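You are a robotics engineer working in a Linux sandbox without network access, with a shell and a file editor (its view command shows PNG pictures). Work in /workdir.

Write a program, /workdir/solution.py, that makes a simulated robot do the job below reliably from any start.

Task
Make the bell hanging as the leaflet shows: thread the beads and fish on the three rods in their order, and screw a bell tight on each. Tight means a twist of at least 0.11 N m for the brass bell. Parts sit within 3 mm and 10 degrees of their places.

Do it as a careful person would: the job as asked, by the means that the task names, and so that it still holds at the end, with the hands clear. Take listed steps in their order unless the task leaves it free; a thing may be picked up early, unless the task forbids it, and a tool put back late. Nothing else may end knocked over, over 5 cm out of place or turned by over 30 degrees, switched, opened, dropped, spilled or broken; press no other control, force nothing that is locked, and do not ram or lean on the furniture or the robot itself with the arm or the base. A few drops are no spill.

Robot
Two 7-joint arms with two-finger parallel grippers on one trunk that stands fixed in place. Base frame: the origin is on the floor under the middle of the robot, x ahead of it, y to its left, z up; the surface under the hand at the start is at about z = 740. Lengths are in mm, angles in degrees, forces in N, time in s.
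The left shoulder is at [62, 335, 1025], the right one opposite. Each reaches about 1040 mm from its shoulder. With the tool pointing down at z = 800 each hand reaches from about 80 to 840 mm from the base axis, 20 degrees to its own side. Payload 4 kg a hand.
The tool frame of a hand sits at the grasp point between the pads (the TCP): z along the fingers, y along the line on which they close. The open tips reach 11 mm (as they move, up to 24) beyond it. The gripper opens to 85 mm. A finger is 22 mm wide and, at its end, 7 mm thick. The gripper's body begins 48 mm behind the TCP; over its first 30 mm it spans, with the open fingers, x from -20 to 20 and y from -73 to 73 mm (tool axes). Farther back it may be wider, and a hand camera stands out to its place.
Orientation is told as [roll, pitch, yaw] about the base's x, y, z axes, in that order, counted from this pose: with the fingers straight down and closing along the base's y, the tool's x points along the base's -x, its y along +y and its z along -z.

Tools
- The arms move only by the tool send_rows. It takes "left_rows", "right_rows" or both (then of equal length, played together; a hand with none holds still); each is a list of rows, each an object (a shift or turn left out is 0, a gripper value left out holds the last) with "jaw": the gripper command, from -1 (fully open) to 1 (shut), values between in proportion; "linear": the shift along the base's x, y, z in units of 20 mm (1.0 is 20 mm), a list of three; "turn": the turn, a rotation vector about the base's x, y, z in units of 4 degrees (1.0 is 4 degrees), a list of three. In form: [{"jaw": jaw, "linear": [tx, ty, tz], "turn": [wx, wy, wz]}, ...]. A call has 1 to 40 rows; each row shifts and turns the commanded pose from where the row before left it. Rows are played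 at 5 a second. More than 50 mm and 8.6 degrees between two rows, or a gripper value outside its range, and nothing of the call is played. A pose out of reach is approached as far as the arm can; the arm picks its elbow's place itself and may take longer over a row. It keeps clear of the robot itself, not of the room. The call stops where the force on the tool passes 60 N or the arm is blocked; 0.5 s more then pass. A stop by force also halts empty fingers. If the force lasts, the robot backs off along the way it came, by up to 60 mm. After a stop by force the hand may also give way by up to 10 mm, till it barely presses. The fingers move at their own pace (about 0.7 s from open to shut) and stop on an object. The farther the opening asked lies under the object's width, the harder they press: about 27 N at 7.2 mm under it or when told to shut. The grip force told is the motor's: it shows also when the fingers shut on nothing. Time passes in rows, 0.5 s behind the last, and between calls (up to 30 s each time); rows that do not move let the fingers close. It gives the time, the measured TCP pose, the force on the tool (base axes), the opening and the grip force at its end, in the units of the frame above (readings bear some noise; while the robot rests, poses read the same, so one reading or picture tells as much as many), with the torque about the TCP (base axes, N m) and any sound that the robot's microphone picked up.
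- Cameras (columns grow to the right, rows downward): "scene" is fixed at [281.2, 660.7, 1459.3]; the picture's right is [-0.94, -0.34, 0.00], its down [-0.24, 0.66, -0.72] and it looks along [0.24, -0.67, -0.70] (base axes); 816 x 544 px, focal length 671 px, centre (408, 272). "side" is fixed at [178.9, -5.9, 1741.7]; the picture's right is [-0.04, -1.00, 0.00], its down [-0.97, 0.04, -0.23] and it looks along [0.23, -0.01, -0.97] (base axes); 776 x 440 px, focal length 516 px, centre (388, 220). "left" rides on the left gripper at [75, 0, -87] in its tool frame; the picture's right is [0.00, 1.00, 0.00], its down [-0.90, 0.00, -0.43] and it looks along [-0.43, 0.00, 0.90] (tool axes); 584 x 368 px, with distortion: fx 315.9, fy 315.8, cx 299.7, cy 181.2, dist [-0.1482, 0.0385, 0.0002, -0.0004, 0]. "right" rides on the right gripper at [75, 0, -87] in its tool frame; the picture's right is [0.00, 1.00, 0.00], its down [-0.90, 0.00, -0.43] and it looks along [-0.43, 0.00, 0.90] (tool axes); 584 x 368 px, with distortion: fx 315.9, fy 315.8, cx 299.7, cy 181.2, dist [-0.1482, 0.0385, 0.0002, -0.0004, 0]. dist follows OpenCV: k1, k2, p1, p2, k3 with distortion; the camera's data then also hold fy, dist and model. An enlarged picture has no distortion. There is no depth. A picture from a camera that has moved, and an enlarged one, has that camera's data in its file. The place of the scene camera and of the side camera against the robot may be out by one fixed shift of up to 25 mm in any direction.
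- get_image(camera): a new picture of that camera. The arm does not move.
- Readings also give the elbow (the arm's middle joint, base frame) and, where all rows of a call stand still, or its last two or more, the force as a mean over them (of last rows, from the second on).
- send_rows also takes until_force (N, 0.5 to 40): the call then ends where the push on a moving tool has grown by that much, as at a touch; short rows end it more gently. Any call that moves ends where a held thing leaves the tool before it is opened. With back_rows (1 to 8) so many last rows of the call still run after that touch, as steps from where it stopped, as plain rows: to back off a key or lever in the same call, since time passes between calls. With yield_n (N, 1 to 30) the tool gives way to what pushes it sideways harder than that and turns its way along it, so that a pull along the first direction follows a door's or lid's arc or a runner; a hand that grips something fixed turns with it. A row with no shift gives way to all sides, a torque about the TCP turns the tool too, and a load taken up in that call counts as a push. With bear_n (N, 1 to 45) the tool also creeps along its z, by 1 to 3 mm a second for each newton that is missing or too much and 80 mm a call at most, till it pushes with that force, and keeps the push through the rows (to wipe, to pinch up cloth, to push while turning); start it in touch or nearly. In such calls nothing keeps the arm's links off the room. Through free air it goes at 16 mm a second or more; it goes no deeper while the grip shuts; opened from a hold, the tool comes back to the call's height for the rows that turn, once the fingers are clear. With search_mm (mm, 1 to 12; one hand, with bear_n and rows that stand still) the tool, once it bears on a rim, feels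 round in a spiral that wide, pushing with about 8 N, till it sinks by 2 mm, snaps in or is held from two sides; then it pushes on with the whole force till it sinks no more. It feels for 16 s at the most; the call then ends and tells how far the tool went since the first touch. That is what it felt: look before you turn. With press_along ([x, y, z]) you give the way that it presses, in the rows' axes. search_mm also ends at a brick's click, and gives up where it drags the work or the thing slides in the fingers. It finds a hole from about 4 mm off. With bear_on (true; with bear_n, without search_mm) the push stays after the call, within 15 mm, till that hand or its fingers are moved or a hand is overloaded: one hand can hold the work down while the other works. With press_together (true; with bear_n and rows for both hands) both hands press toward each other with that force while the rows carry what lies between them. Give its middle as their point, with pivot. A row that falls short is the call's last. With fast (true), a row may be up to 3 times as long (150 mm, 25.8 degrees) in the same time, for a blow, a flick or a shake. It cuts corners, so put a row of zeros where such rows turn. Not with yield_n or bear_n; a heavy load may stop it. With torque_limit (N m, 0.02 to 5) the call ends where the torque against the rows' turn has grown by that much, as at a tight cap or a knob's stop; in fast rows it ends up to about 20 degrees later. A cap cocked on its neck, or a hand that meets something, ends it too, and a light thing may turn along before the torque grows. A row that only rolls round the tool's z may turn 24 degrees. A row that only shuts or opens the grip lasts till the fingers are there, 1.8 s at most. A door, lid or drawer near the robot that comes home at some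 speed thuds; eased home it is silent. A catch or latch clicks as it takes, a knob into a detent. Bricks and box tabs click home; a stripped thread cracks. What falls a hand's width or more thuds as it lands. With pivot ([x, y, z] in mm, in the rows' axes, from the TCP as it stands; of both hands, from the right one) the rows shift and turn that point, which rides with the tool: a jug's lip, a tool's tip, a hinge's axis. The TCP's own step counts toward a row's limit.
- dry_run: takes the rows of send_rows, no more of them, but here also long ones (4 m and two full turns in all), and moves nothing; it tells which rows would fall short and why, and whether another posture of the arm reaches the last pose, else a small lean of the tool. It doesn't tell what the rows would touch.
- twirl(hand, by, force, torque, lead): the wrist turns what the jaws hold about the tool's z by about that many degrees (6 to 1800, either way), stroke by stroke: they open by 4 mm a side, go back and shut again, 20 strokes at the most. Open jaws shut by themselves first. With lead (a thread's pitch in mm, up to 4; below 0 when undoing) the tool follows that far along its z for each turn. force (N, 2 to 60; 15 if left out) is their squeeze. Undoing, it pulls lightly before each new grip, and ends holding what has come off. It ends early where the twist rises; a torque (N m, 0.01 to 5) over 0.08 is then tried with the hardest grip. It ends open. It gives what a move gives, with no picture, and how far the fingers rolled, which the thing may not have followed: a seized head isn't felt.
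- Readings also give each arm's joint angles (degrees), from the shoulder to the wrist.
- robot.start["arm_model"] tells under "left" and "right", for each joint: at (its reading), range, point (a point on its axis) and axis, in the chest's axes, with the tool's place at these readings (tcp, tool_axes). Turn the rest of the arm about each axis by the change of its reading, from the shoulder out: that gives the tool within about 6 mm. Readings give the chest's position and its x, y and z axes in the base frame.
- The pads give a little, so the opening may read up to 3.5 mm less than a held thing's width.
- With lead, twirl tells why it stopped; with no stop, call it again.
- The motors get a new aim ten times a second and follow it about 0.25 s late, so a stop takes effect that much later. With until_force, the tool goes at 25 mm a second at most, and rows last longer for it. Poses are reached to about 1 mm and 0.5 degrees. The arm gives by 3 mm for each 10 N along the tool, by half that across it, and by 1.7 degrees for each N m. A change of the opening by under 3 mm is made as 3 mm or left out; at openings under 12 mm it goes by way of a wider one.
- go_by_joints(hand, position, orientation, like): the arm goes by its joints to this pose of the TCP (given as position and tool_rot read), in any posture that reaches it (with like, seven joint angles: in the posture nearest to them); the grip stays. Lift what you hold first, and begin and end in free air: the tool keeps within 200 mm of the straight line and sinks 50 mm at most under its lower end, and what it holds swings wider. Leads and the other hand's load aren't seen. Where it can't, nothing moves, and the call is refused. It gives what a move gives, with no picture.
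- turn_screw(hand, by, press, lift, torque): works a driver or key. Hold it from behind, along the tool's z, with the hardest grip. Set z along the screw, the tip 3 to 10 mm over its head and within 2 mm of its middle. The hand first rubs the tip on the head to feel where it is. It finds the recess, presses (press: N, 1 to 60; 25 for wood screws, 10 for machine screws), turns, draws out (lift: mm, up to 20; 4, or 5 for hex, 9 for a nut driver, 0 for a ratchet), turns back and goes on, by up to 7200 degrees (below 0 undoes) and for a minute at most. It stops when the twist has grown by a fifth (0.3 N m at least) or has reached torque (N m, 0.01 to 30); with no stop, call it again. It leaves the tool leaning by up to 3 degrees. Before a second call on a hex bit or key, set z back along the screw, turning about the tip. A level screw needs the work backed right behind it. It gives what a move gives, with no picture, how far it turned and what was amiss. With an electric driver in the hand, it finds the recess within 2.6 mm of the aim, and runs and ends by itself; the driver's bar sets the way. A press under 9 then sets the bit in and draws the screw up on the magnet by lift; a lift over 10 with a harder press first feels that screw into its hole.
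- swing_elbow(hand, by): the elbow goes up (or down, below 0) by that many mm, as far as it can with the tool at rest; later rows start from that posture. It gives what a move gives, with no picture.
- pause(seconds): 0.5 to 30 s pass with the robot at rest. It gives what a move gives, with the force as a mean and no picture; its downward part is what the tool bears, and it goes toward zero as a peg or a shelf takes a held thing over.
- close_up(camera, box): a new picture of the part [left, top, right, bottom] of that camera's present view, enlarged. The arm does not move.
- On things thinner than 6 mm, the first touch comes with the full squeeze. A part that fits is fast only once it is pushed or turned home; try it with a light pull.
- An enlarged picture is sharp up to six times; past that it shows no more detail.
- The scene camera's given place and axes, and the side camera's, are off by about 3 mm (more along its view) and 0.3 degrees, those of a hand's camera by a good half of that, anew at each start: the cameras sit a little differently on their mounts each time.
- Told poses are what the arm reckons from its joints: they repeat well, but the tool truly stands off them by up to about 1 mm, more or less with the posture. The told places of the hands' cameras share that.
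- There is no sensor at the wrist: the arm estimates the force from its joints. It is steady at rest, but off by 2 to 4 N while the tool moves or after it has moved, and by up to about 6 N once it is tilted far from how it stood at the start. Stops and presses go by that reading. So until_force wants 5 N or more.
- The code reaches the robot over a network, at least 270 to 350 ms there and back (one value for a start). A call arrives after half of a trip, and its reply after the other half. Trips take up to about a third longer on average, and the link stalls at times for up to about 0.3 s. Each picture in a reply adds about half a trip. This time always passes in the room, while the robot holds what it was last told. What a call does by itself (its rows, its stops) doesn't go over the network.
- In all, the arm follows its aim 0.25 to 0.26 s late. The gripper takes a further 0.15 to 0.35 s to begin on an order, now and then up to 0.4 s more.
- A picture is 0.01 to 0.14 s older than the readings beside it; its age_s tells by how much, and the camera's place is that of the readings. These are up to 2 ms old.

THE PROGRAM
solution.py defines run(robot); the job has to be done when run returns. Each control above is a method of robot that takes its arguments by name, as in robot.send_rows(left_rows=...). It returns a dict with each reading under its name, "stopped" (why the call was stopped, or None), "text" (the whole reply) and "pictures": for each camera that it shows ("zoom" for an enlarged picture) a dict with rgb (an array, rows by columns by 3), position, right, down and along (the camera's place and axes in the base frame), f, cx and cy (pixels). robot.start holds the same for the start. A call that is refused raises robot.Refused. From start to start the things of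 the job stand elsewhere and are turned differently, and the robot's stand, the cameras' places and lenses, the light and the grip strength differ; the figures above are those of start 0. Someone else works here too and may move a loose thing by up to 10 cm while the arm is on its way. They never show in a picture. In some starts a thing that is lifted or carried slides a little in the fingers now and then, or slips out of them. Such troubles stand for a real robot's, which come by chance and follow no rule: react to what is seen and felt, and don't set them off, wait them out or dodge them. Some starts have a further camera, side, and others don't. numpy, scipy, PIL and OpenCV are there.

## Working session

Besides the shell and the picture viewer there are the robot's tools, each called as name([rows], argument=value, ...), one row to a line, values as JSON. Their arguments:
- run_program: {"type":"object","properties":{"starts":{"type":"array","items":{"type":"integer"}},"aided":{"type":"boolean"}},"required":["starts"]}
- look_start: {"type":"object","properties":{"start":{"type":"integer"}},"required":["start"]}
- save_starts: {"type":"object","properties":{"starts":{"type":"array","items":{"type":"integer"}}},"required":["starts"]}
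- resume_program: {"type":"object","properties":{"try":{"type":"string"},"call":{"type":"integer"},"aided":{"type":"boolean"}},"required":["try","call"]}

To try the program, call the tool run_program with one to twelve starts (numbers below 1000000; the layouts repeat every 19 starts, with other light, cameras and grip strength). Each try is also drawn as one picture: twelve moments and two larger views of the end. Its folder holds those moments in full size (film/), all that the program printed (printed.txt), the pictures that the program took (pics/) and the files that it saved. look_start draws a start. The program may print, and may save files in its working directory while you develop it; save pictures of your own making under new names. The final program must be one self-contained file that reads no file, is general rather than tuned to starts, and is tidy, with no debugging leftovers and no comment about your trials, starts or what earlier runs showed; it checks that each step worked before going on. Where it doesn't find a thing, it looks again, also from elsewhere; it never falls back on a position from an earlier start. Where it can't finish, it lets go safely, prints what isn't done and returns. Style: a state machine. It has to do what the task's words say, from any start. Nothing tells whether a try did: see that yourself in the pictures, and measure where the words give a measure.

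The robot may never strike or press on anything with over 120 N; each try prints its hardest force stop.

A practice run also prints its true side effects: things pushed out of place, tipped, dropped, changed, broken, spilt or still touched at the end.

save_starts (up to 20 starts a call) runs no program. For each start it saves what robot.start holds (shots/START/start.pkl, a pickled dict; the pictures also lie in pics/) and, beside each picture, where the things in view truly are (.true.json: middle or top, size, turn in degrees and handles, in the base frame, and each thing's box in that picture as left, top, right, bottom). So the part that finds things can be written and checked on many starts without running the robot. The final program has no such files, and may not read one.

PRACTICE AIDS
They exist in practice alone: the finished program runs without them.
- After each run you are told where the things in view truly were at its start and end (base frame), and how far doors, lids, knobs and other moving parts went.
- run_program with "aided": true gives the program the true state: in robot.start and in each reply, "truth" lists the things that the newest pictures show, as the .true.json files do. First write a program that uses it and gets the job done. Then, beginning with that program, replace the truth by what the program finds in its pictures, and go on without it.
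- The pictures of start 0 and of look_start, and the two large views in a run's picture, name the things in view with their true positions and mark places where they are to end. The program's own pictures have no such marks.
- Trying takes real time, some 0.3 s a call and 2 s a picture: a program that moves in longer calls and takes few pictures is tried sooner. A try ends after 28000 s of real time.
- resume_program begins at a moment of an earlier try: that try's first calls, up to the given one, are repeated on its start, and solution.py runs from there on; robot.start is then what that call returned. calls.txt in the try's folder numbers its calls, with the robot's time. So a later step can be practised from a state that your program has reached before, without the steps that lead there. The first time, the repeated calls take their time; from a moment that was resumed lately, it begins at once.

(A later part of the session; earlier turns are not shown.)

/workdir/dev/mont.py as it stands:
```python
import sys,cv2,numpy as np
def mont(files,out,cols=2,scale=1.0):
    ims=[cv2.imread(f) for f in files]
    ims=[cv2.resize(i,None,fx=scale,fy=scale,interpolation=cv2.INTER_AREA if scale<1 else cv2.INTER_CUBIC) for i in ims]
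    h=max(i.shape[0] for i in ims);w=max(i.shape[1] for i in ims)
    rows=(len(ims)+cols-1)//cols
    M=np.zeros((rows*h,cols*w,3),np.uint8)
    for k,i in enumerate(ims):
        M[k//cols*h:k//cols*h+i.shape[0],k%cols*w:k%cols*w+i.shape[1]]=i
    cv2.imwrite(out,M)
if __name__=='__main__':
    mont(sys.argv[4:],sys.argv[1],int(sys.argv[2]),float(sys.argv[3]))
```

View /workdir/view/a.png

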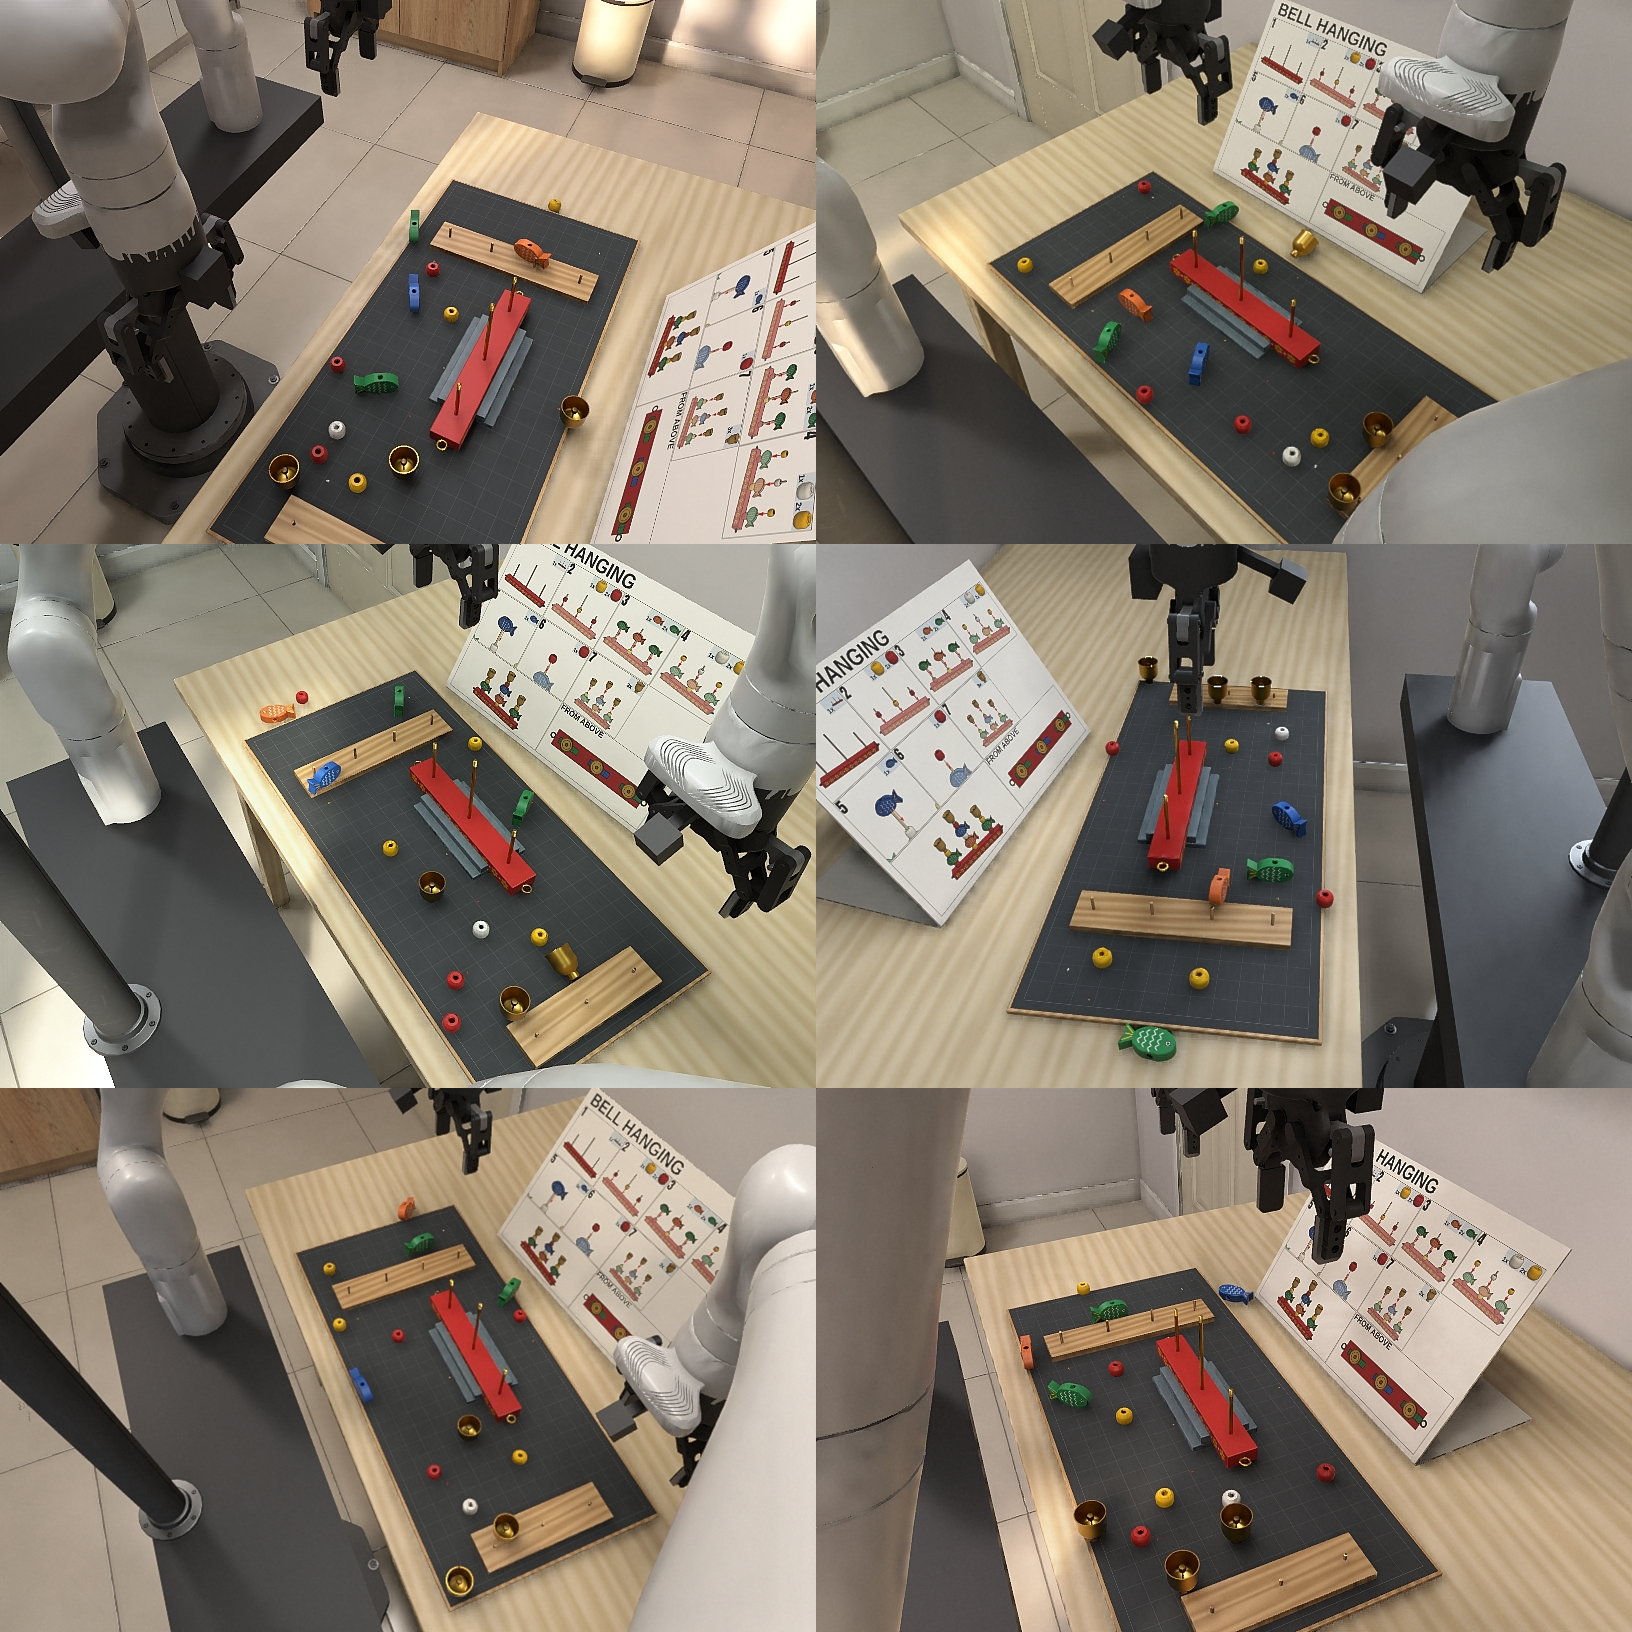

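```bash
cd /workdir; python3 - <<'E'
import json,pickle,collections
for s in range(19):
    seen={}
    for c in ['scene','side','left','right']:
        for x in json.load(open(f'shots/{s}/pics/000_{c}.true.json'))['things']:
            seen[(x['name'],tuple(x['centre']))]=x
    print(s)
    for k,x in sorted(seen.items()):
        if 'bead' in x['name'] and x['tilt']==0 and x['centre'][2]==756: 
            continue
        print('   ',x['name'],x['centre'],x['size'],x['yaw'],x['tilt'],x['foot_top_z'],{k:v for k,v in x.items() if k not in('name','centre','size','yaw','tilt','foot_top_z','box')} or '')
E
python3 dev/mont.py view/a.png 2 1 shots/{7,8,9,10,11,12}/pics/000_scene.png;python3 dev/mont.py view/b.png 2 1 shots/{13,14,15,16,17,18}/pics/000_scene.png
```

```text
0
    bell peg strip [465.0, -280.0, 757.0] [56.0, 194.0, 18.0] -90.0 0 [748.0, 766.0] 
    blue fish [619.0, -42.0, 762.0] [57.0, 14.0, 29.0] -36.0 0 [748.0, 777.0] 
    brass bell [330.0, -209.0, 768.0] [34.0, 34.0, 40.0] 36.0 0 [748.0, 788.0] 
    brass bell [401.0, -147.0, 768.0] [34.0, 34.0, 40.0] 86.0 0 [748.0, 788.0] 
    brass bell [483.0, -239.0, 768.0] [34.0, 34.0, 40.0] 32.0 0 [748.0, 788.0] 
    green fish [359.0, 12.0, 762.0] [57.0, 14.0, 29.0] -27.0 0 [748.0, 777.0] 
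    green fish [466.0, 285.0, 762.0] [57.0, 14.0, 29.0] -152.0 0 [748.0, 777.0] 
    hanging bar [500.0, 10.0, 825.0] [281.0, 40.0, 137.0] -90.0 0 [757.0, 894.0] 
    orange fish [532.0, 342.0, 762.0] [57.0, 14.0, 29.0] -52.0 0 [748.0, 777.0] 
1
    bell peg strip [665.0, -280.0, 757.0] [56.0, 194.0, 18.0] -90.0 0 [748.0, 766.0] 
    blue fish [563.0, 77.0, 762.0] [57.0, 14.0, 29.0] 118.0 0 [748.0, 777.0] 
    brass bell [554.0, -239.0, 768.0] [34.0, 34.0, 40.0] -177.0 0 [748.0, 788.0] 
    brass bell [672.0, -167.0, 768.0] [34.0, 34.0, 40.0] 85.0 0 [748.0, 788.0] 
    brass bell [829.0, -12.0, 768.0] [34.0, 34.0, 40.0] -83.0 0 [748.0, 788.0] 
    fish peg strip [665.0, 210.0, 763.0] [56.0, 254.0, 30.0] -90.0 0 [748.0, 778.0] 
    green fish [503.0, 199.0, 762.0] [57.0, 14.0, 29.0] 114.0 0 [748.0, 777.0] 
    green fish [586.0, -79.0, 762.0] [57.0, 14.0, 29.0] -150.0 0 [748.0, 777.0] 
    orange fish [689.0, 222.0, 772.0] [57.0, 14.0, 29.0] -13.0 0 [758.0, 787.0] 
    yellow barrel bead [682.0, 361.0, 751.0] [22.0, 22.0, 17.0] 150.0 26 [737.0, 765.0] 
2
    bar holder [450.0, 60.0, 758.0] [150.0, 90.0, 21.0] -90.0 0 [748.0, 769.0] 
    blue fish [344.0, 31.0, 762.0] [57.0, 14.0, 29.0] -147.0 0 [748.0, 777.0] 
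    brass bell [323.0, -219.0, 778.0] [34.0, 34.0, 40.0] -109.0 0 [758.0, 798.0] 
    brass bell [417.0, -194.0, 768.0] [34.0, 34.0, 40.0] 149.0 0 [748.0, 788.0] 
    brass bell [609.0, 87.0, 755.0] [34.0, 34.0, 40.0] -113.0 65 [725.0, 785.0] 
    green fish [283.0, 143.0, 762.0] [57.0, 14.0, 29.0] -153.0 0 [748.0, 777.0] 
    green fish [570.0, 221.0, 762.0] [57.0, 14.0, 29.0] 169.0 0 [748.0, 777.0] 
    hanging bar [450.0, 60.0, 825.0] [281.0, 40.0, 137.0] -90.0 0 [757.0, 894.0] 
    orange fish [349.0, 166.0, 762.0] [57.0, 14.0, 29.0] -88.0 0 [748.0, 777.0] 
3
    bell peg strip [415.0, -280.0, 757.0] [56.0, 194.0, 18.0] -90.0 0 [748.0, 766.0] 
    blue fish [316.0, 190.0, 772.0] [57.0, 14.0, 29.0] -164.0 0 [758.0, 787.0] 
    brass bell [335.0, -241.0, 768.0] [34.0, 34.0, 40.0] -118.0 0 [748.0, 788.0] 
    brass bell [343.0, -58.0, 768.0] [34.0, 34.0, 40.0] -171.0 0 [748.0, 788.0] 
    brass bell [425.0, -230.0, 764.0] [34.0, 34.0, 40.0] -177.0 72 [739.0, 788.0] 
    green fish [504.0, 282.0, 762.0] [57.0, 14.0, 29.0] -124.0 0 [748.0, 777.0] 
    green fish [535.0, -6.0, 762.0] [57.0, 14.0, 29.0] -147.0 0 [748.0, 777.0] 
    hanging bar [450.0, 10.0, 825.0] [281.0, 40.0, 137.0] -90.0 0 [757.0, 894.0] 
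    orange fish [325.0, 376.0, 747.0] [57.0, 14.0, 29.0] -20.0 90 [740.0, 754.0] 
    red barrel bead [377.0, 388.0, 748.0] [22.0, 22.0, 17.0] 156.0 180 [740.0, 757.0] 
4
    blue fish [350.0, -23.0, 762.0] [57.0, 14.0, 29.0] 134.0 0 [748.0, 777.0] 
    brass bell [411.0, -311.0, 778.0] [34.0, 34.0, 40.0] -91.0 0 [758.0, 798.0] 
    brass bell [481.0, -305.0, 778.0] [34.0, 34.0, 40.0] -156.0 0 [758.0, 798.0] 
    brass bell [609.0, -372.0, 768.0] [34.0, 34.0, 40.0] 106.0 0 [748.0, 788.0] 
    fish peg strip [465.0, 160.0, 763.0] [56.0, 254.0, 30.0] -90.0 0 [748.0, 778.0] 
    green fish [369.0, 77.0, 762.0] [57.0, 14.0, 29.0] 3.0 0 [748.0, 777.0] 
    green fish [474.0, 319.0, 747.0] [57.0, 14.0, 29.0] -9.0 90 [740.0, 754.0] 
    hanging bar [500.0, -40.0, 825.0] [281.0, 40.0, 137.0] -90.0 0 [757.0, 894.0] 
    orange fish [426.0, 120.0, 769.0] [57.0, 14.0, 29.0] -96.0 19 [746.0, 793.0] 
5
    bell peg strip [415.0, -230.0, 757.0] [56.0, 194.0, 18.0] -90.0 0 [748.0, 766.0] 
    blue fish [262.0, 74.0, 762.0] [57.0, 14.0, 29.0] 95.0 0 [748.0, 777.0] 
    brass bell [273.0, -257.0, 768.0] [34.0, 34.0, 40.0] -4.0 0 [748.0, 788.0] 
    brass bell [358.0, -221.0, 778.0] [34.0, 34.0, 40.0] -108.0 0 [758.0, 798.0] 
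    brass bell [381.0, -65.0, 768.0] [34.0, 34.0, 40.0] -122.0 0 [748.0, 788.0] 
    fish peg strip [415.0, 260.0, 763.0] [56.0, 254.0, 30.0] -90.0 0 [748.0, 778.0] 
    green fish [467.0, 314.0, 762.0] [57.0, 14.0, 29.0] -172.0 0 [748.0, 777.0] 
    green fish [567.0, 152.0, 762.0] [57.0, 14.0, 29.0] -149.0 0 [748.0, 777.0] 
    orange fish [481.0, 409.0, 760.0] [57.0, 14.0, 29.0] 45.0 20 [738.0, 783.0] 
6
    blue fish [604.0, 343.0, 747.0] [57.0, 14.0, 29.0] -52.0 90 [740.0, 754.0] 
    brass bell [260.0, -39.0, 768.0] [34.0, 34.0, 40.0] 4.0 0 [748.0, 788.0] 
    brass bell [326.0, -138.0, 768.0] [34.0, 34.0, 40.0] -1.0 0 [748.0, 788.0] 
    brass bell [400.0, -105.0, 768.0] [34.0, 34.0, 40.0] 89.0 0 [748.0, 788.0] 
    fish peg strip [415.0, 310.0, 763.0] [56.0, 254.0, 30.0] -90.0 0 [748.0, 778.0] 
    green fish [292.0, 187.0, 762.0] [57.0, 14.0, 29.0] 139.0 0 [748.0, 777.0] 
    green fish [395.0, 355.0, 762.0] [57.0, 14.0, 29.0] -180.0 0 [748.0, 777.0] 
    hanging bar [450.0, 110.0, 825.0] [281.0, 40.0, 137.0] -90.0 0 [757.0, 894.0] 
    orange fish [258.0, 299.0, 762.0] [57.0, 14.0, 29.0] 83.0 0 [748.0, 777.0] 
7
    bell peg strip [415.0, -180.0, 757.0] [56.0, 194.0, 18.0] -90.0 0 [748.0, 766.0] 
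    blue fish [396.0, 348.0, 762.0] [57.0, 14.0, 29.0] 175.0 0 [748.0, 777.0] 
    brass bell [241.0, -67.0, 760.0] [34.0, 34.0, 40.0] -95.0 0 [740.0, 780.0] 
    brass bell [304.0, -110.0, 768.0] [34.0, 34.0, 40.0] -128.0 0 [748.0, 788.0] 
    brass bell [394.0, -168.0, 778.0] [34.0, 34.0, 40.0] -164.0 0 [758.0, 798.0] 
    fish peg strip [415.0, 310.0, 763.0] [56.0, 254.0, 30.0] -90.0 0 [748.0, 778.0] 
    green fish [253.0, 76.0, 762.0] [57.0, 14.0, 29.0] 173.0 0 [748.0, 777.0] 
    green fish [464.0, 433.0, 762.0] [57.0, 14.0, 29.0] -159.0 0 [748.0, 777.0] 
    orange fish [298.0, 232.0, 762.0] [57.0, 14.0, 29.0] 113.0 0 [748.0, 777.0] 
8
    blue fish [288.0, 288.0, 760.0] [57.0, 14.0, 29.0] -153.0 16 [738.0, 781.0] 
    brass bell [413.0, -266.0, 778.0] [34.0, 34.0, 40.0] 158.0 0 [758.0, 798.0] 
    brass bell [420.0, -82.0, 768.0] [34.0, 34.0, 40.0] -68.0 0 [748.0, 788.0] 
    brass bell [475.0, -343.0, 756.0] [34.0, 34.0, 40.0] 10.0 88 [734.0, 777.0] 
    fish peg strip [465.0, 210.0, 763.0] [56.0, 254.0, 30.0] -90.0 0 [748.0, 778.0] 
    green fish [285.0, 153.0, 759.0] [57.0, 14.0, 29.0] -173.0 14 [738.0, 781.0] 
    green fish [449.0, 188.0, 772.0] [57.0, 14.0, 29.0] -20.0 0 [758.0, 787.0] 
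    hanging bar [500.0, 10.0, 825.0] [281.0, 40.0, 137.0] -90.0 0 [757.0, 894.0] 
    orange fish [312.0, 32.0, 762.0] [57.0, 14.0, 29.0] -61.0 0 [748.0, 777.0] 
9
    bell peg strip [415.0, -280.0, 757.0] [56.0, 194.0, 18.0] -90.0 0 [748.0, 766.0] 
    blue fish [553.0, -9.0, 762.0] [57.0, 14.0, 29.0] 50.0 0 [748.0, 777.0] 
    brass bell [295.0, -328.0, 768.0] [34.0, 34.0, 40.0] 164.0 0 [748.0, 788.0] 
    brass bell [380.0, -115.0, 768.0] [34.0, 34.0, 40.0] -111.0 0 [748.0, 788.0] 
    brass bell [405.0, -307.0, 778.0] [34.0, 34.0, 40.0] -105.0 0 [758.0, 798.0] 
    green fish [282.0, 111.0, 762.0] [57.0, 14.0, 29.0] 130.0 0 [748.0, 777.0] 
    green fish [493.0, 211.0, 772.0] [57.0, 14.0, 29.0] 147.0 0 [758.0, 787.0] 
    hanging bar [450.0, 10.0, 825.0] [281.0, 40.0, 137.0] -90.0 0 [757.0, 894.0] 
    orange fish [252.0, 16.0, 762.0] [57.0, 14.0, 29.0] 106.0 0 [748.0, 777.0] 
10
    bell peg strip [515.0, -130.0, 757.0] [56.0, 194.0, 18.0] -90.0 0 [748.0, 766.0] 
    blue fish [367.0, 354.0, 765.0] [57.0, 14.0, 29.0] 42.0 12 [745.0, 785.0] 
    brass bell [428.0, 27.0, 768.0] [34.0, 34.0, 40.0] 153.0 0 [748.0, 788.0] 
    brass bell [515.0, -130.0, 778.0] [34.0, 34.0, 40.0] -90.0 0 [758.0, 798.0] 
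    brass bell [562.0, -79.0, 764.0] [34.0, 34.0, 40.0] 20.0 72 [737.0, 791.0] 
    fish peg strip [515.0, 360.0, 763.0] [56.0, 254.0, 30.0] -90.0 0 [748.0, 778.0] 
    green fish [370.0, 444.0, 762.0] [57.0, 14.0, 29.0] 86.0 0 [748.0, 777.0] 
    green fish [478.0, 288.0, 762.0] [57.0, 14.0, 29.0] 42.0 0 [748.0, 777.0] 
    orange fish [313.0, 117.0, 747.0] [57.0, 14.0, 29.0] 146.0 90 [740.0, 754.0] 
    red barrel bead [403.0, -192.0, 748.0] [22.0, 22.0, 17.0] 112.0 0 [740.0, 757.0] 
11
    bell peg strip [515.0, -330.0, 757.0] [56.0, 194.0, 18.0] -90.0 0 [748.0, 766.0] 
    blue fish [384.0, 257.0, 762.0] [57.0, 14.0, 29.0] 116.0 0 [748.0, 777.0] 
    brass bell [402.0, -293.0, 763.0] [34.0, 34.0, 40.0] 11.0 73 [737.0, 789.0] 
    brass bell [501.0, -282.0, 763.0] [34.0, 34.0, 40.0] 172.0 65 [736.0, 790.0] 
    brass bell [677.0, -289.0, 768.0] [34.0, 34.0, 40.0] 142.0 0 [748.0, 788.0] 
    green fish [510.0, 286.0, 762.0] [57.0, 14.0, 29.0] -164.0 0 [748.0, 777.0] 
    green fish [662.0, -156.0, 762.0] [57.0, 14.0, 29.0] 154.0 0 [748.0, 777.0] 
    hanging bar [550.0, -40.0, 825.0] [281.0, 40.0, 137.0] -90.0 0 [757.0, 894.0] 
    orange fish [393.0, -97.0, 762.0] [57.0, 14.0, 29.0] 140.0 0 [748.0, 777.0] 
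12
    bar holder [450.0, 10.0, 758.0] [150.0, 90.0, 21.0] -90.0 0 [748.0, 769.0] 
    blue fish [353.0, -86.0, 762.0] [57.0, 14.0, 29.0] -176.0 0 [748.0, 777.0] 
    brass bell [307.0, -298.0, 768.0] [34.0, 34.0, 40.0] 41.0 0 [748.0, 788.0] 
    brass bell [369.0, -178.0, 768.0] [34.0, 34.0, 40.0] 75.0 0 [748.0, 788.0] 
    brass bell [549.0, -282.0, 768.0] [34.0, 34.0, 40.0] -19.0 0 [748.0, 788.0] 
    green fish [229.0, -87.0, 751.0] [57.0, 14.0, 29.0] -27.0 95 [738.0, 764.0] 
    green fish [518.0, -84.0, 762.0] [57.0, 14.0, 29.0] -84.0 0 [748.0, 777.0] 
    hanging bar [450.0, 10.0, 825.0] [281.0, 40.0, 137.0] -90.0 0 [757.0, 894.0] 
    orange fish [345.0, 330.0, 762.0] [57.0, 14.0, 29.0] 2.0 0 [748.0, 777.0] 
13
    blue fish [377.0, 195.0, 762.0] [57.0, 14.0, 29.0] 105.0 0 [748.0, 777.0] 
    brass bell [308.0, -82.0, 768.0] [34.0, 34.0, 40.0] 40.0 0 [748.0, 788.0] 
    brass bell [399.0, -217.0, 778.0] [34.0, 34.0, 40.0] 2.0 0 [758.0, 798.0] 
    brass bell [534.0, -192.0, 768.0] [34.0, 34.0, 40.0] 162.0 0 [748.0, 788.0] 
    fish peg strip [415.0, 260.0, 763.0] [56.0, 254.0, 30.0] -90.0 0 [748.0, 778.0] 
    green fish [280.0, -17.0, 762.0] [57.0, 14.0, 29.0] -47.0 0 [748.0, 777.0] 
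    green fish [544.0, 71.0, 762.0] [57.0, 14.0, 29.0] -75.0 0 [748.0, 777.0] 
    hanging bar [450.0, 60.0, 825.0] [281.0, 40.0, 137.0] -90.0 0 [757.0, 894.0] 
    orange fish [277.0, 295.0, 766.0] [57.0, 14.0, 29.0] -71.0 19 [745.0, 786.0] 
14
    bell peg strip [465.0, -330.0, 757.0] [56.0, 194.0, 18.0] -90.0 0 [748.0, 766.0] 
    blue fish [493.0, 274.0, 762.0] [57.0, 14.0, 29.0] -24.0 0 [748.0, 777.0] 
    brass bell [439.0, -165.0, 768.0] [34.0, 34.0, 40.0] 179.0 0 [748.0, 788.0] 
    brass bell [480.0, -338.0, 778.0] [34.0, 34.0, 40.0] -172.0 0 [758.0, 798.0] 
    brass bell [628.0, -281.0, 768.0] [34.0, 34.0, 40.0] -147.0 0 [748.0, 788.0] 
    fish peg strip [465.0, 160.0, 763.0] [56.0, 254.0, 30.0] -90.0 0 [748.0, 778.0] 
    green fish [416.0, 322.0, 747.0] [57.0, 14.0, 29.0] 11.0 90 [740.0, 754.0] 
    green fish [589.0, 72.0, 762.0] [57.0, 14.0, 29.0] -180.0 0 [748.0, 777.0] 
    orange fish [401.0, 180.0, 772.0] [57.0, 14.0, 29.0] -151.0 0 [758.0, 787.0] 
15
    bell peg strip [515.0, -230.0, 757.0] [56.0, 194.0, 18.0] -90.0 0 [748.0, 766.0] 
    blue fish [528.0, 396.0, 762.0] [57.0, 14.0, 29.0] 89.0 0 [748.0, 777.0] 
    brass bell [353.0, -166.0, 768.0] [34.0, 34.0, 40.0] 15.0 0 [748.0, 788.0] 
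    brass bell [398.0, -252.0, 763.0] [34.0, 34.0, 40.0] -21.0 74 [738.0, 789.0] 
    brass bell [476.0, -57.0, 768.0] [34.0, 34.0, 40.0] -10.0 0 [748.0, 788.0] 
    fish peg strip [515.0, 260.0, 763.0] [56.0, 254.0, 30.0] -90.0 0 [748.0, 778.0] 
    green fish [323.0, 233.0, 747.0] [57.0, 14.0, 29.0] 134.0 90 [740.0, 754.0] 
    green fish [472.0, 342.0, 762.0] [57.0, 14.0, 29.0] -86.0 0 [748.0, 777.0] 
    orange fish [651.0, 193.0, 762.0] [57.0, 14.0, 29.0] 95.0 0 [748.0, 777.0] 
16
    bell hanging leaflet [741.0, 20.0, 873.0] [420.0, 193.0, 265.0] -82.0 0 [740.0, 1005.0] 
    blue fish [343.0, 92.0, 762.0] [57.0, 14.0, 29.0] -146.0 0 [748.0, 777.0] 
    brass bell [325.0, -275.0, 778.0] [34.0, 34.0, 40.0] 35.0 0 [758.0, 798.0] 
    brass bell [348.0, -84.0, 768.0] [34.0, 34.0, 40.0] -112.0 0 [748.0, 788.0] 
    brass bell [415.0, -280.0, 778.0] [34.0, 34.0, 40.0] -90.0 0 [758.0, 798.0] 
    green fish [335.0, 3.0, 762.0] [57.0, 14.0, 29.0] 132.0 0 [748.0, 777.0] 
    green fish [566.0, 260.0, 762.0] [57.0, 14.0, 29.0] -162.0 0 [748.0, 777.0] 
    hanging bar [450.0, 10.0, 825.0] [281.0, 40.0, 137.0] -90.0 0 [757.0, 894.0] 
    orange fish [563.0, 71.0, 762.0] [57.0, 14.0, 29.0] -145.0 0 [748.0, 777.0] 
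    red barrel bead [568.0, 374.0, 750.0] [22.0, 22.0, 17.0] -14.0 96 [735.0, 765.0] 
17
    bell peg strip [415.0, -230.0, 757.0] [56.0, 194.0, 18.0] -90.0 0 [748.0, 766.0] 
    blue fish [410.0, 247.0, 772.0] [57.0, 14.0, 29.0] 129.0 0 [758.0, 787.0] 
    brass bell [296.0, -261.0, 764.0] [34.0, 34.0, 40.0] -56.0 72 [735.0, 792.0] 
    brass bell [430.0, -221.0, 778.0] [34.0, 34.0, 40.0] -5.0 0 [758.0, 798.0] 
    brass bell [529.0, -313.0, 755.0] [34.0, 34.0, 40.0] -50.0 65 [728.0, 782.0] 
    fish peg strip [415.0, 260.0, 763.0] [56.0, 254.0, 30.0] -90.0 0 [748.0, 778.0] 
    green fish [559.0, 155.0, 762.0] [57.0, 14.0, 29.0] -134.0 0 [748.0, 777.0] 
    green fish [566.0, 259.0, 762.0] [57.0, 14.0, 29.0] -121.0 0 [748.0, 777.0] 
    orange fish [260.0, 38.0, 762.0] [57.0, 14.0, 29.0] -108.0 0 [748.0, 777.0] 
18
    blue fish [420.0, 40.0, 762.0] [57.0, 14.0, 29.0] 87.0 0 [748.0, 777.0] 
    brass bell [390.0, -180.0, 778.0] [34.0, 34.0, 40.0] -90.0 0 [758.0, 798.0] 
    brass bell [447.0, -202.0, 778.0] [34.0, 34.0, 40.0] 150.0 0 [758.0, 798.0] 
    brass bell [605.0, 3.0, 768.0] [34.0, 34.0, 40.0] -141.0 0 [748.0, 788.0] 
    fish peg strip [465.0, 310.0, 763.0] [56.0, 254.0, 30.0] -90.0 0 [748.0, 778.0] 
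    green fish [426.0, 352.0, 766.0] [57.0, 14.0, 29.0] -42.0 16 [744.0, 788.0] 
    green fish [583.0, 106.0, 762.0] [57.0, 14.0, 29.0] 55.0 0 [748.0, 777.0] 
    hanging bar [500.0, 110.0, 825.0] [281.0, 40.0, 137.0] -90.0 0 [757.0, 894.0] 
    orange fish [589.0, 300.0, 772.0] [57.0, 14.0, 29.0] 111.0 0 [758.0, 787.0] 
    yellow barrel bead [315.0, 461.0, 750.0] [22.0, 22.0, 17.0] 141.0 19 [738.0, 763.0] 
```

View /workdir/view/a.png

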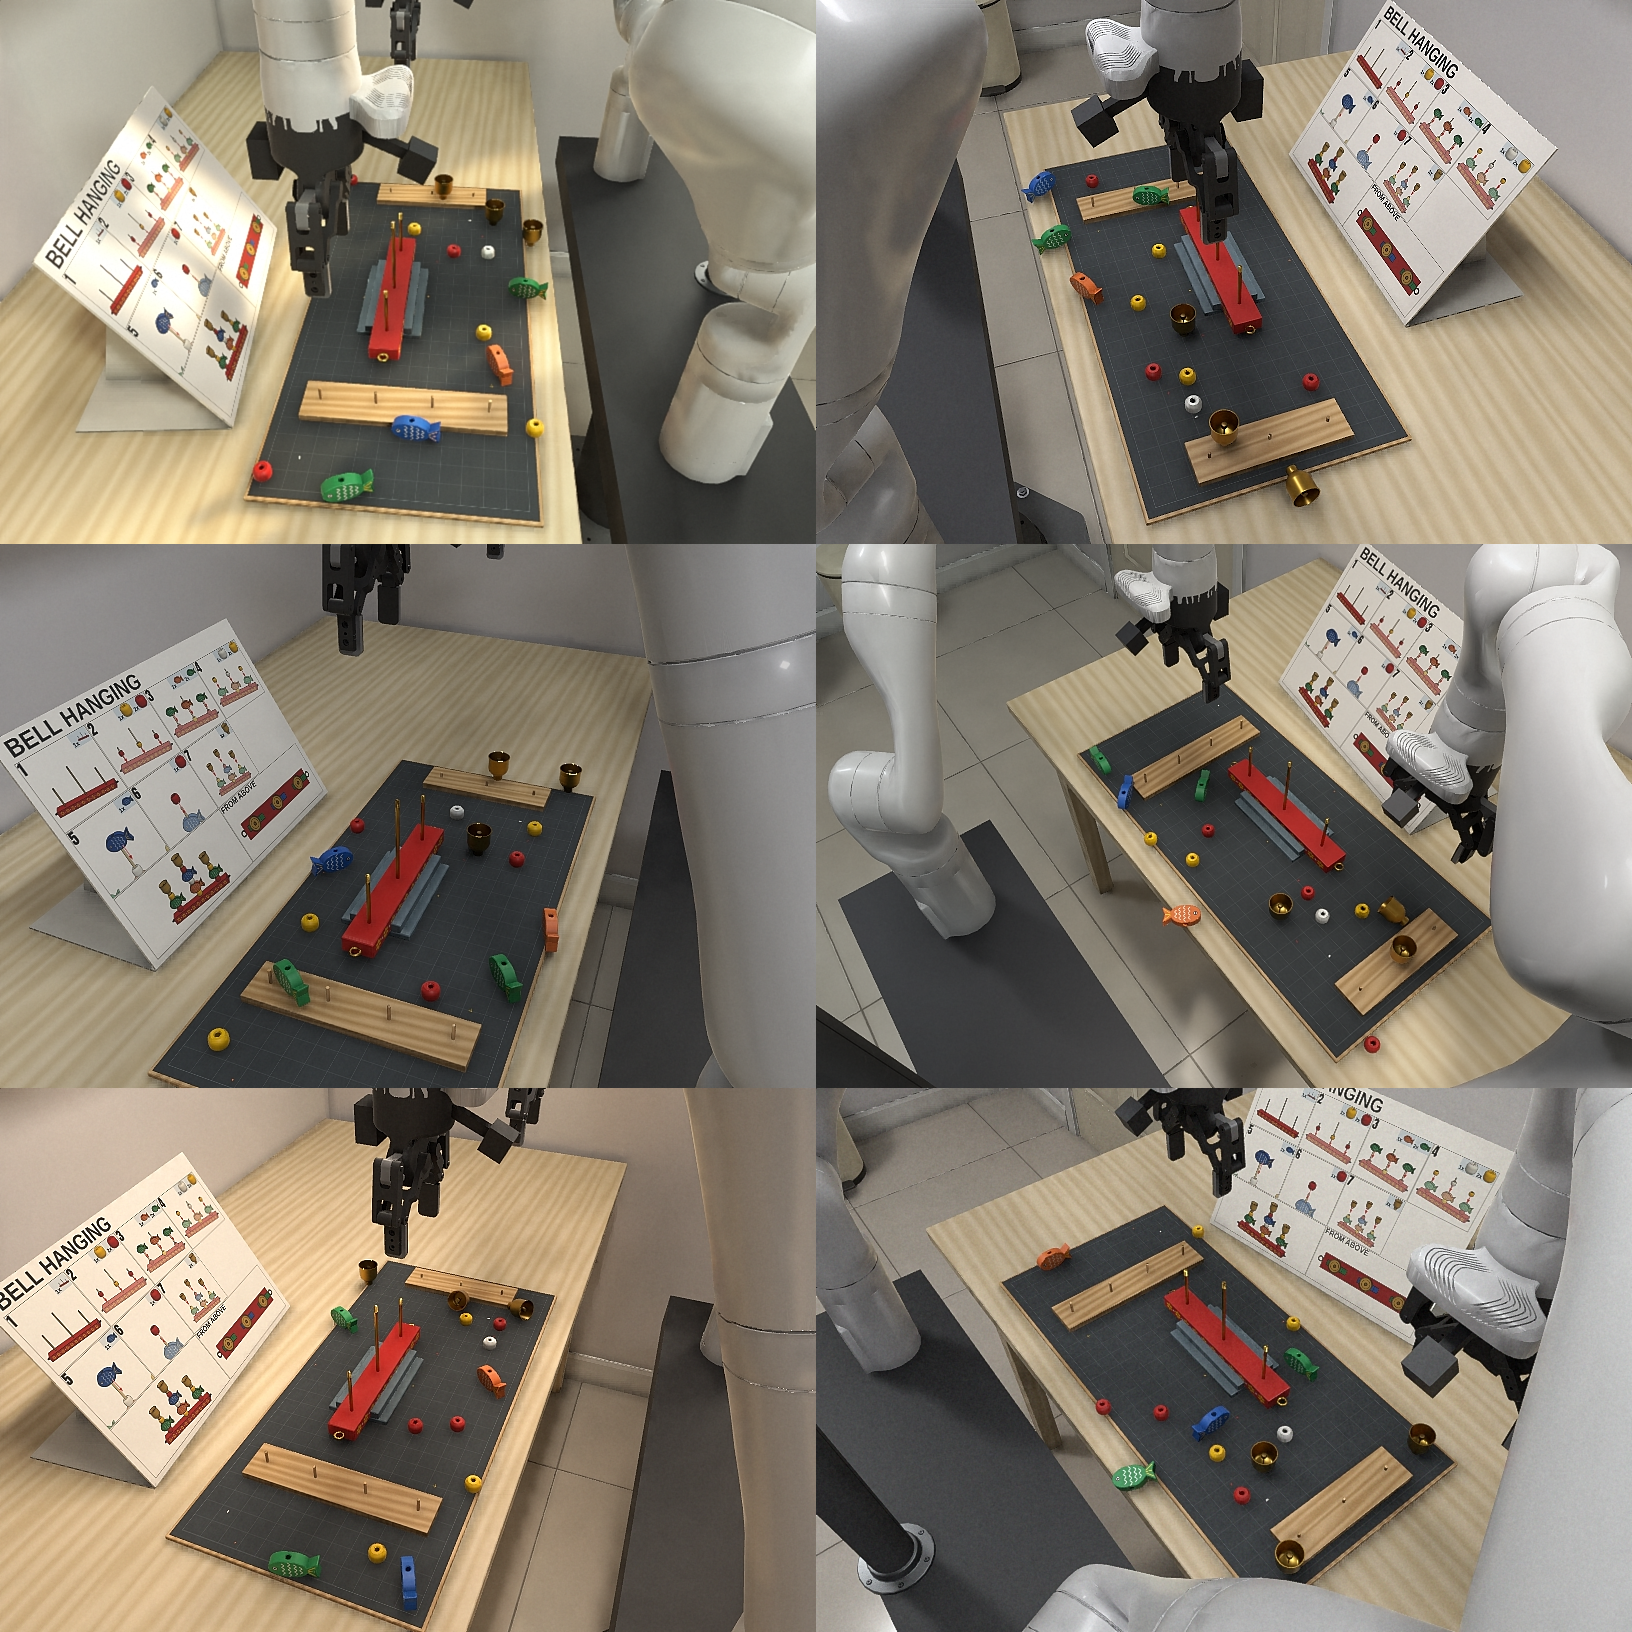

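View /workdir/view/b.png

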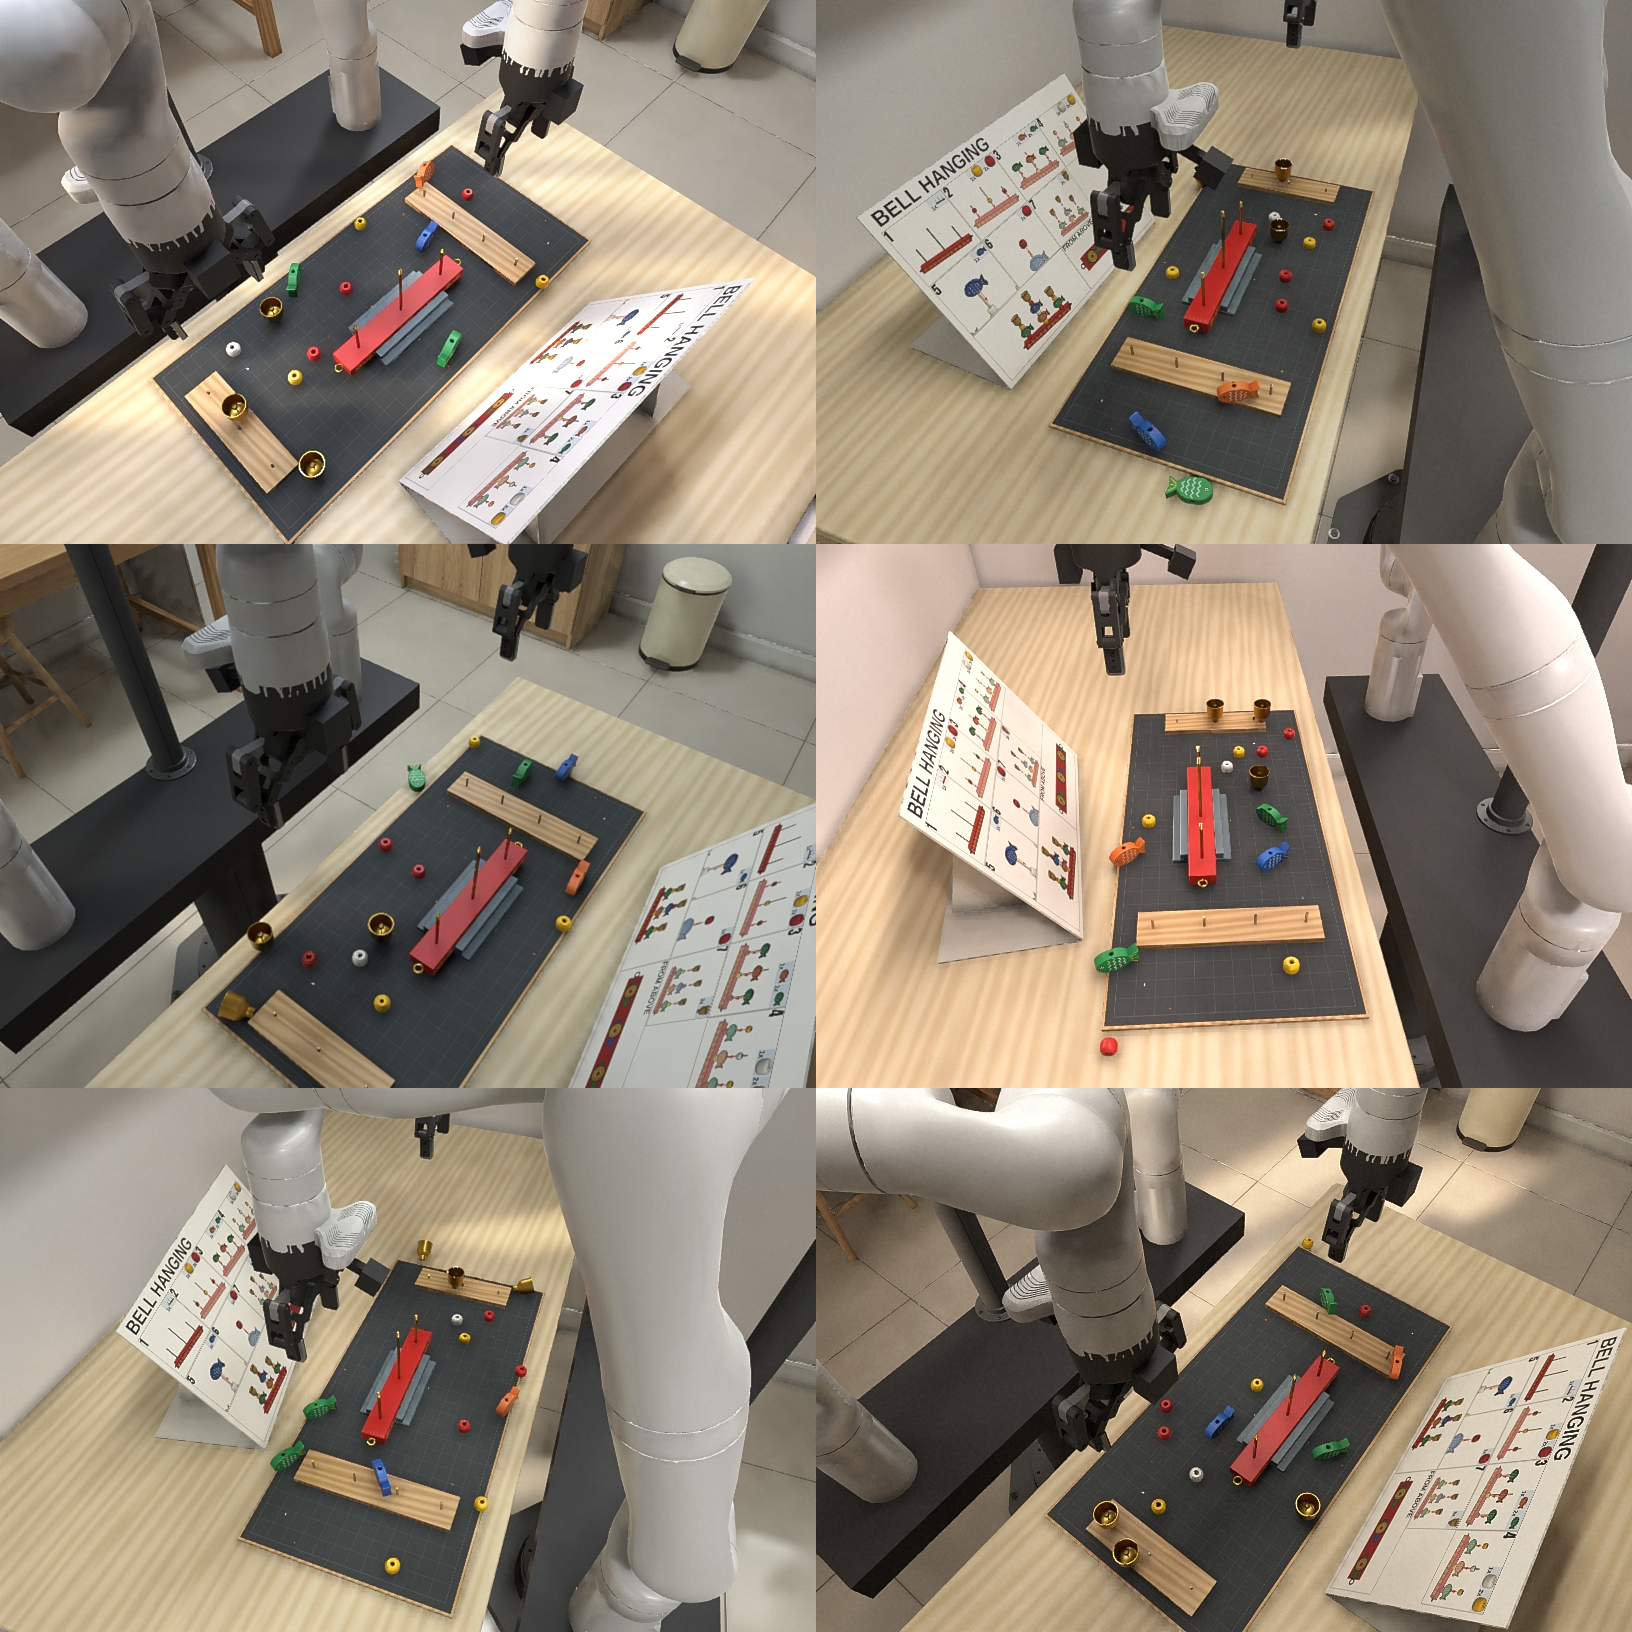

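```bash
cd /workdir; cat > solution.py <<'E'
import numpy as np, cv2, time
from scipy.spatial.transform import Rotation as Rot
R0=np.diag([-1.,1,-1])
def pose(r,h):
    return np.array(r[h+'_position']),Rot.from_euler('xyz',r[h+'_tool_rot'],degrees=True).as_matrix()@R0
def run(robot):
    st={'r':robot.start}
    def move(h,p,R,jaw=None):
        p0,Rr=pose(st['r'],h)
        d=np.array(p)-p0; w=Rot.from_matrix(R@Rr.T).as_rotvec(degrees=True)
        n=int(max(1,np.ceil(np.linalg.norm(d)/40),np.ceil(np.linalg.norm(w)/8)))
        row={'linear':list(d/n/20),'turn':list(w/n/4)}
        if jaw is not None: row['jaw']=jaw
        t=time.time()
        st['r']=robot.send_rows(**{h+'_rows':[row]*n})
        print(time.time()-t,st['r']['text'],list(st['r']['pictures']))
    print([m for m in dir(robot) if not m.startswith('_')])
    E=lambda *a:Rot.from_euler('xyz',a,degrees=True).as_matrix()@R0
    move('left',[600,60,1090],E(0,-25,0))
    r=robot.get_image(camera='left'); print(r['text'])
    for b in ([100,20,300,180],[280,20,480,180],[100,150,300,310],[280,150,480,310]):
        r=robot.close_up(camera='left',box=b); print(r['text'],{k:(v.shape if k=='rgb' else v) for k,v in r['pictures']['zoom'].items()})
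    move('left',[450,300,1090],E(0,0,0))
    r=robot.close_up(camera='side',box=[235,0,465,110])
    r=robot.close_up(camera='scene',box=[370,190,470,360])
    r=robot.close_up(camera='scene',box=[460,160,600,260])
    r=robot.close_up(camera='scene',box=[280,400,420,500])
E
```

```text
(no output)
```

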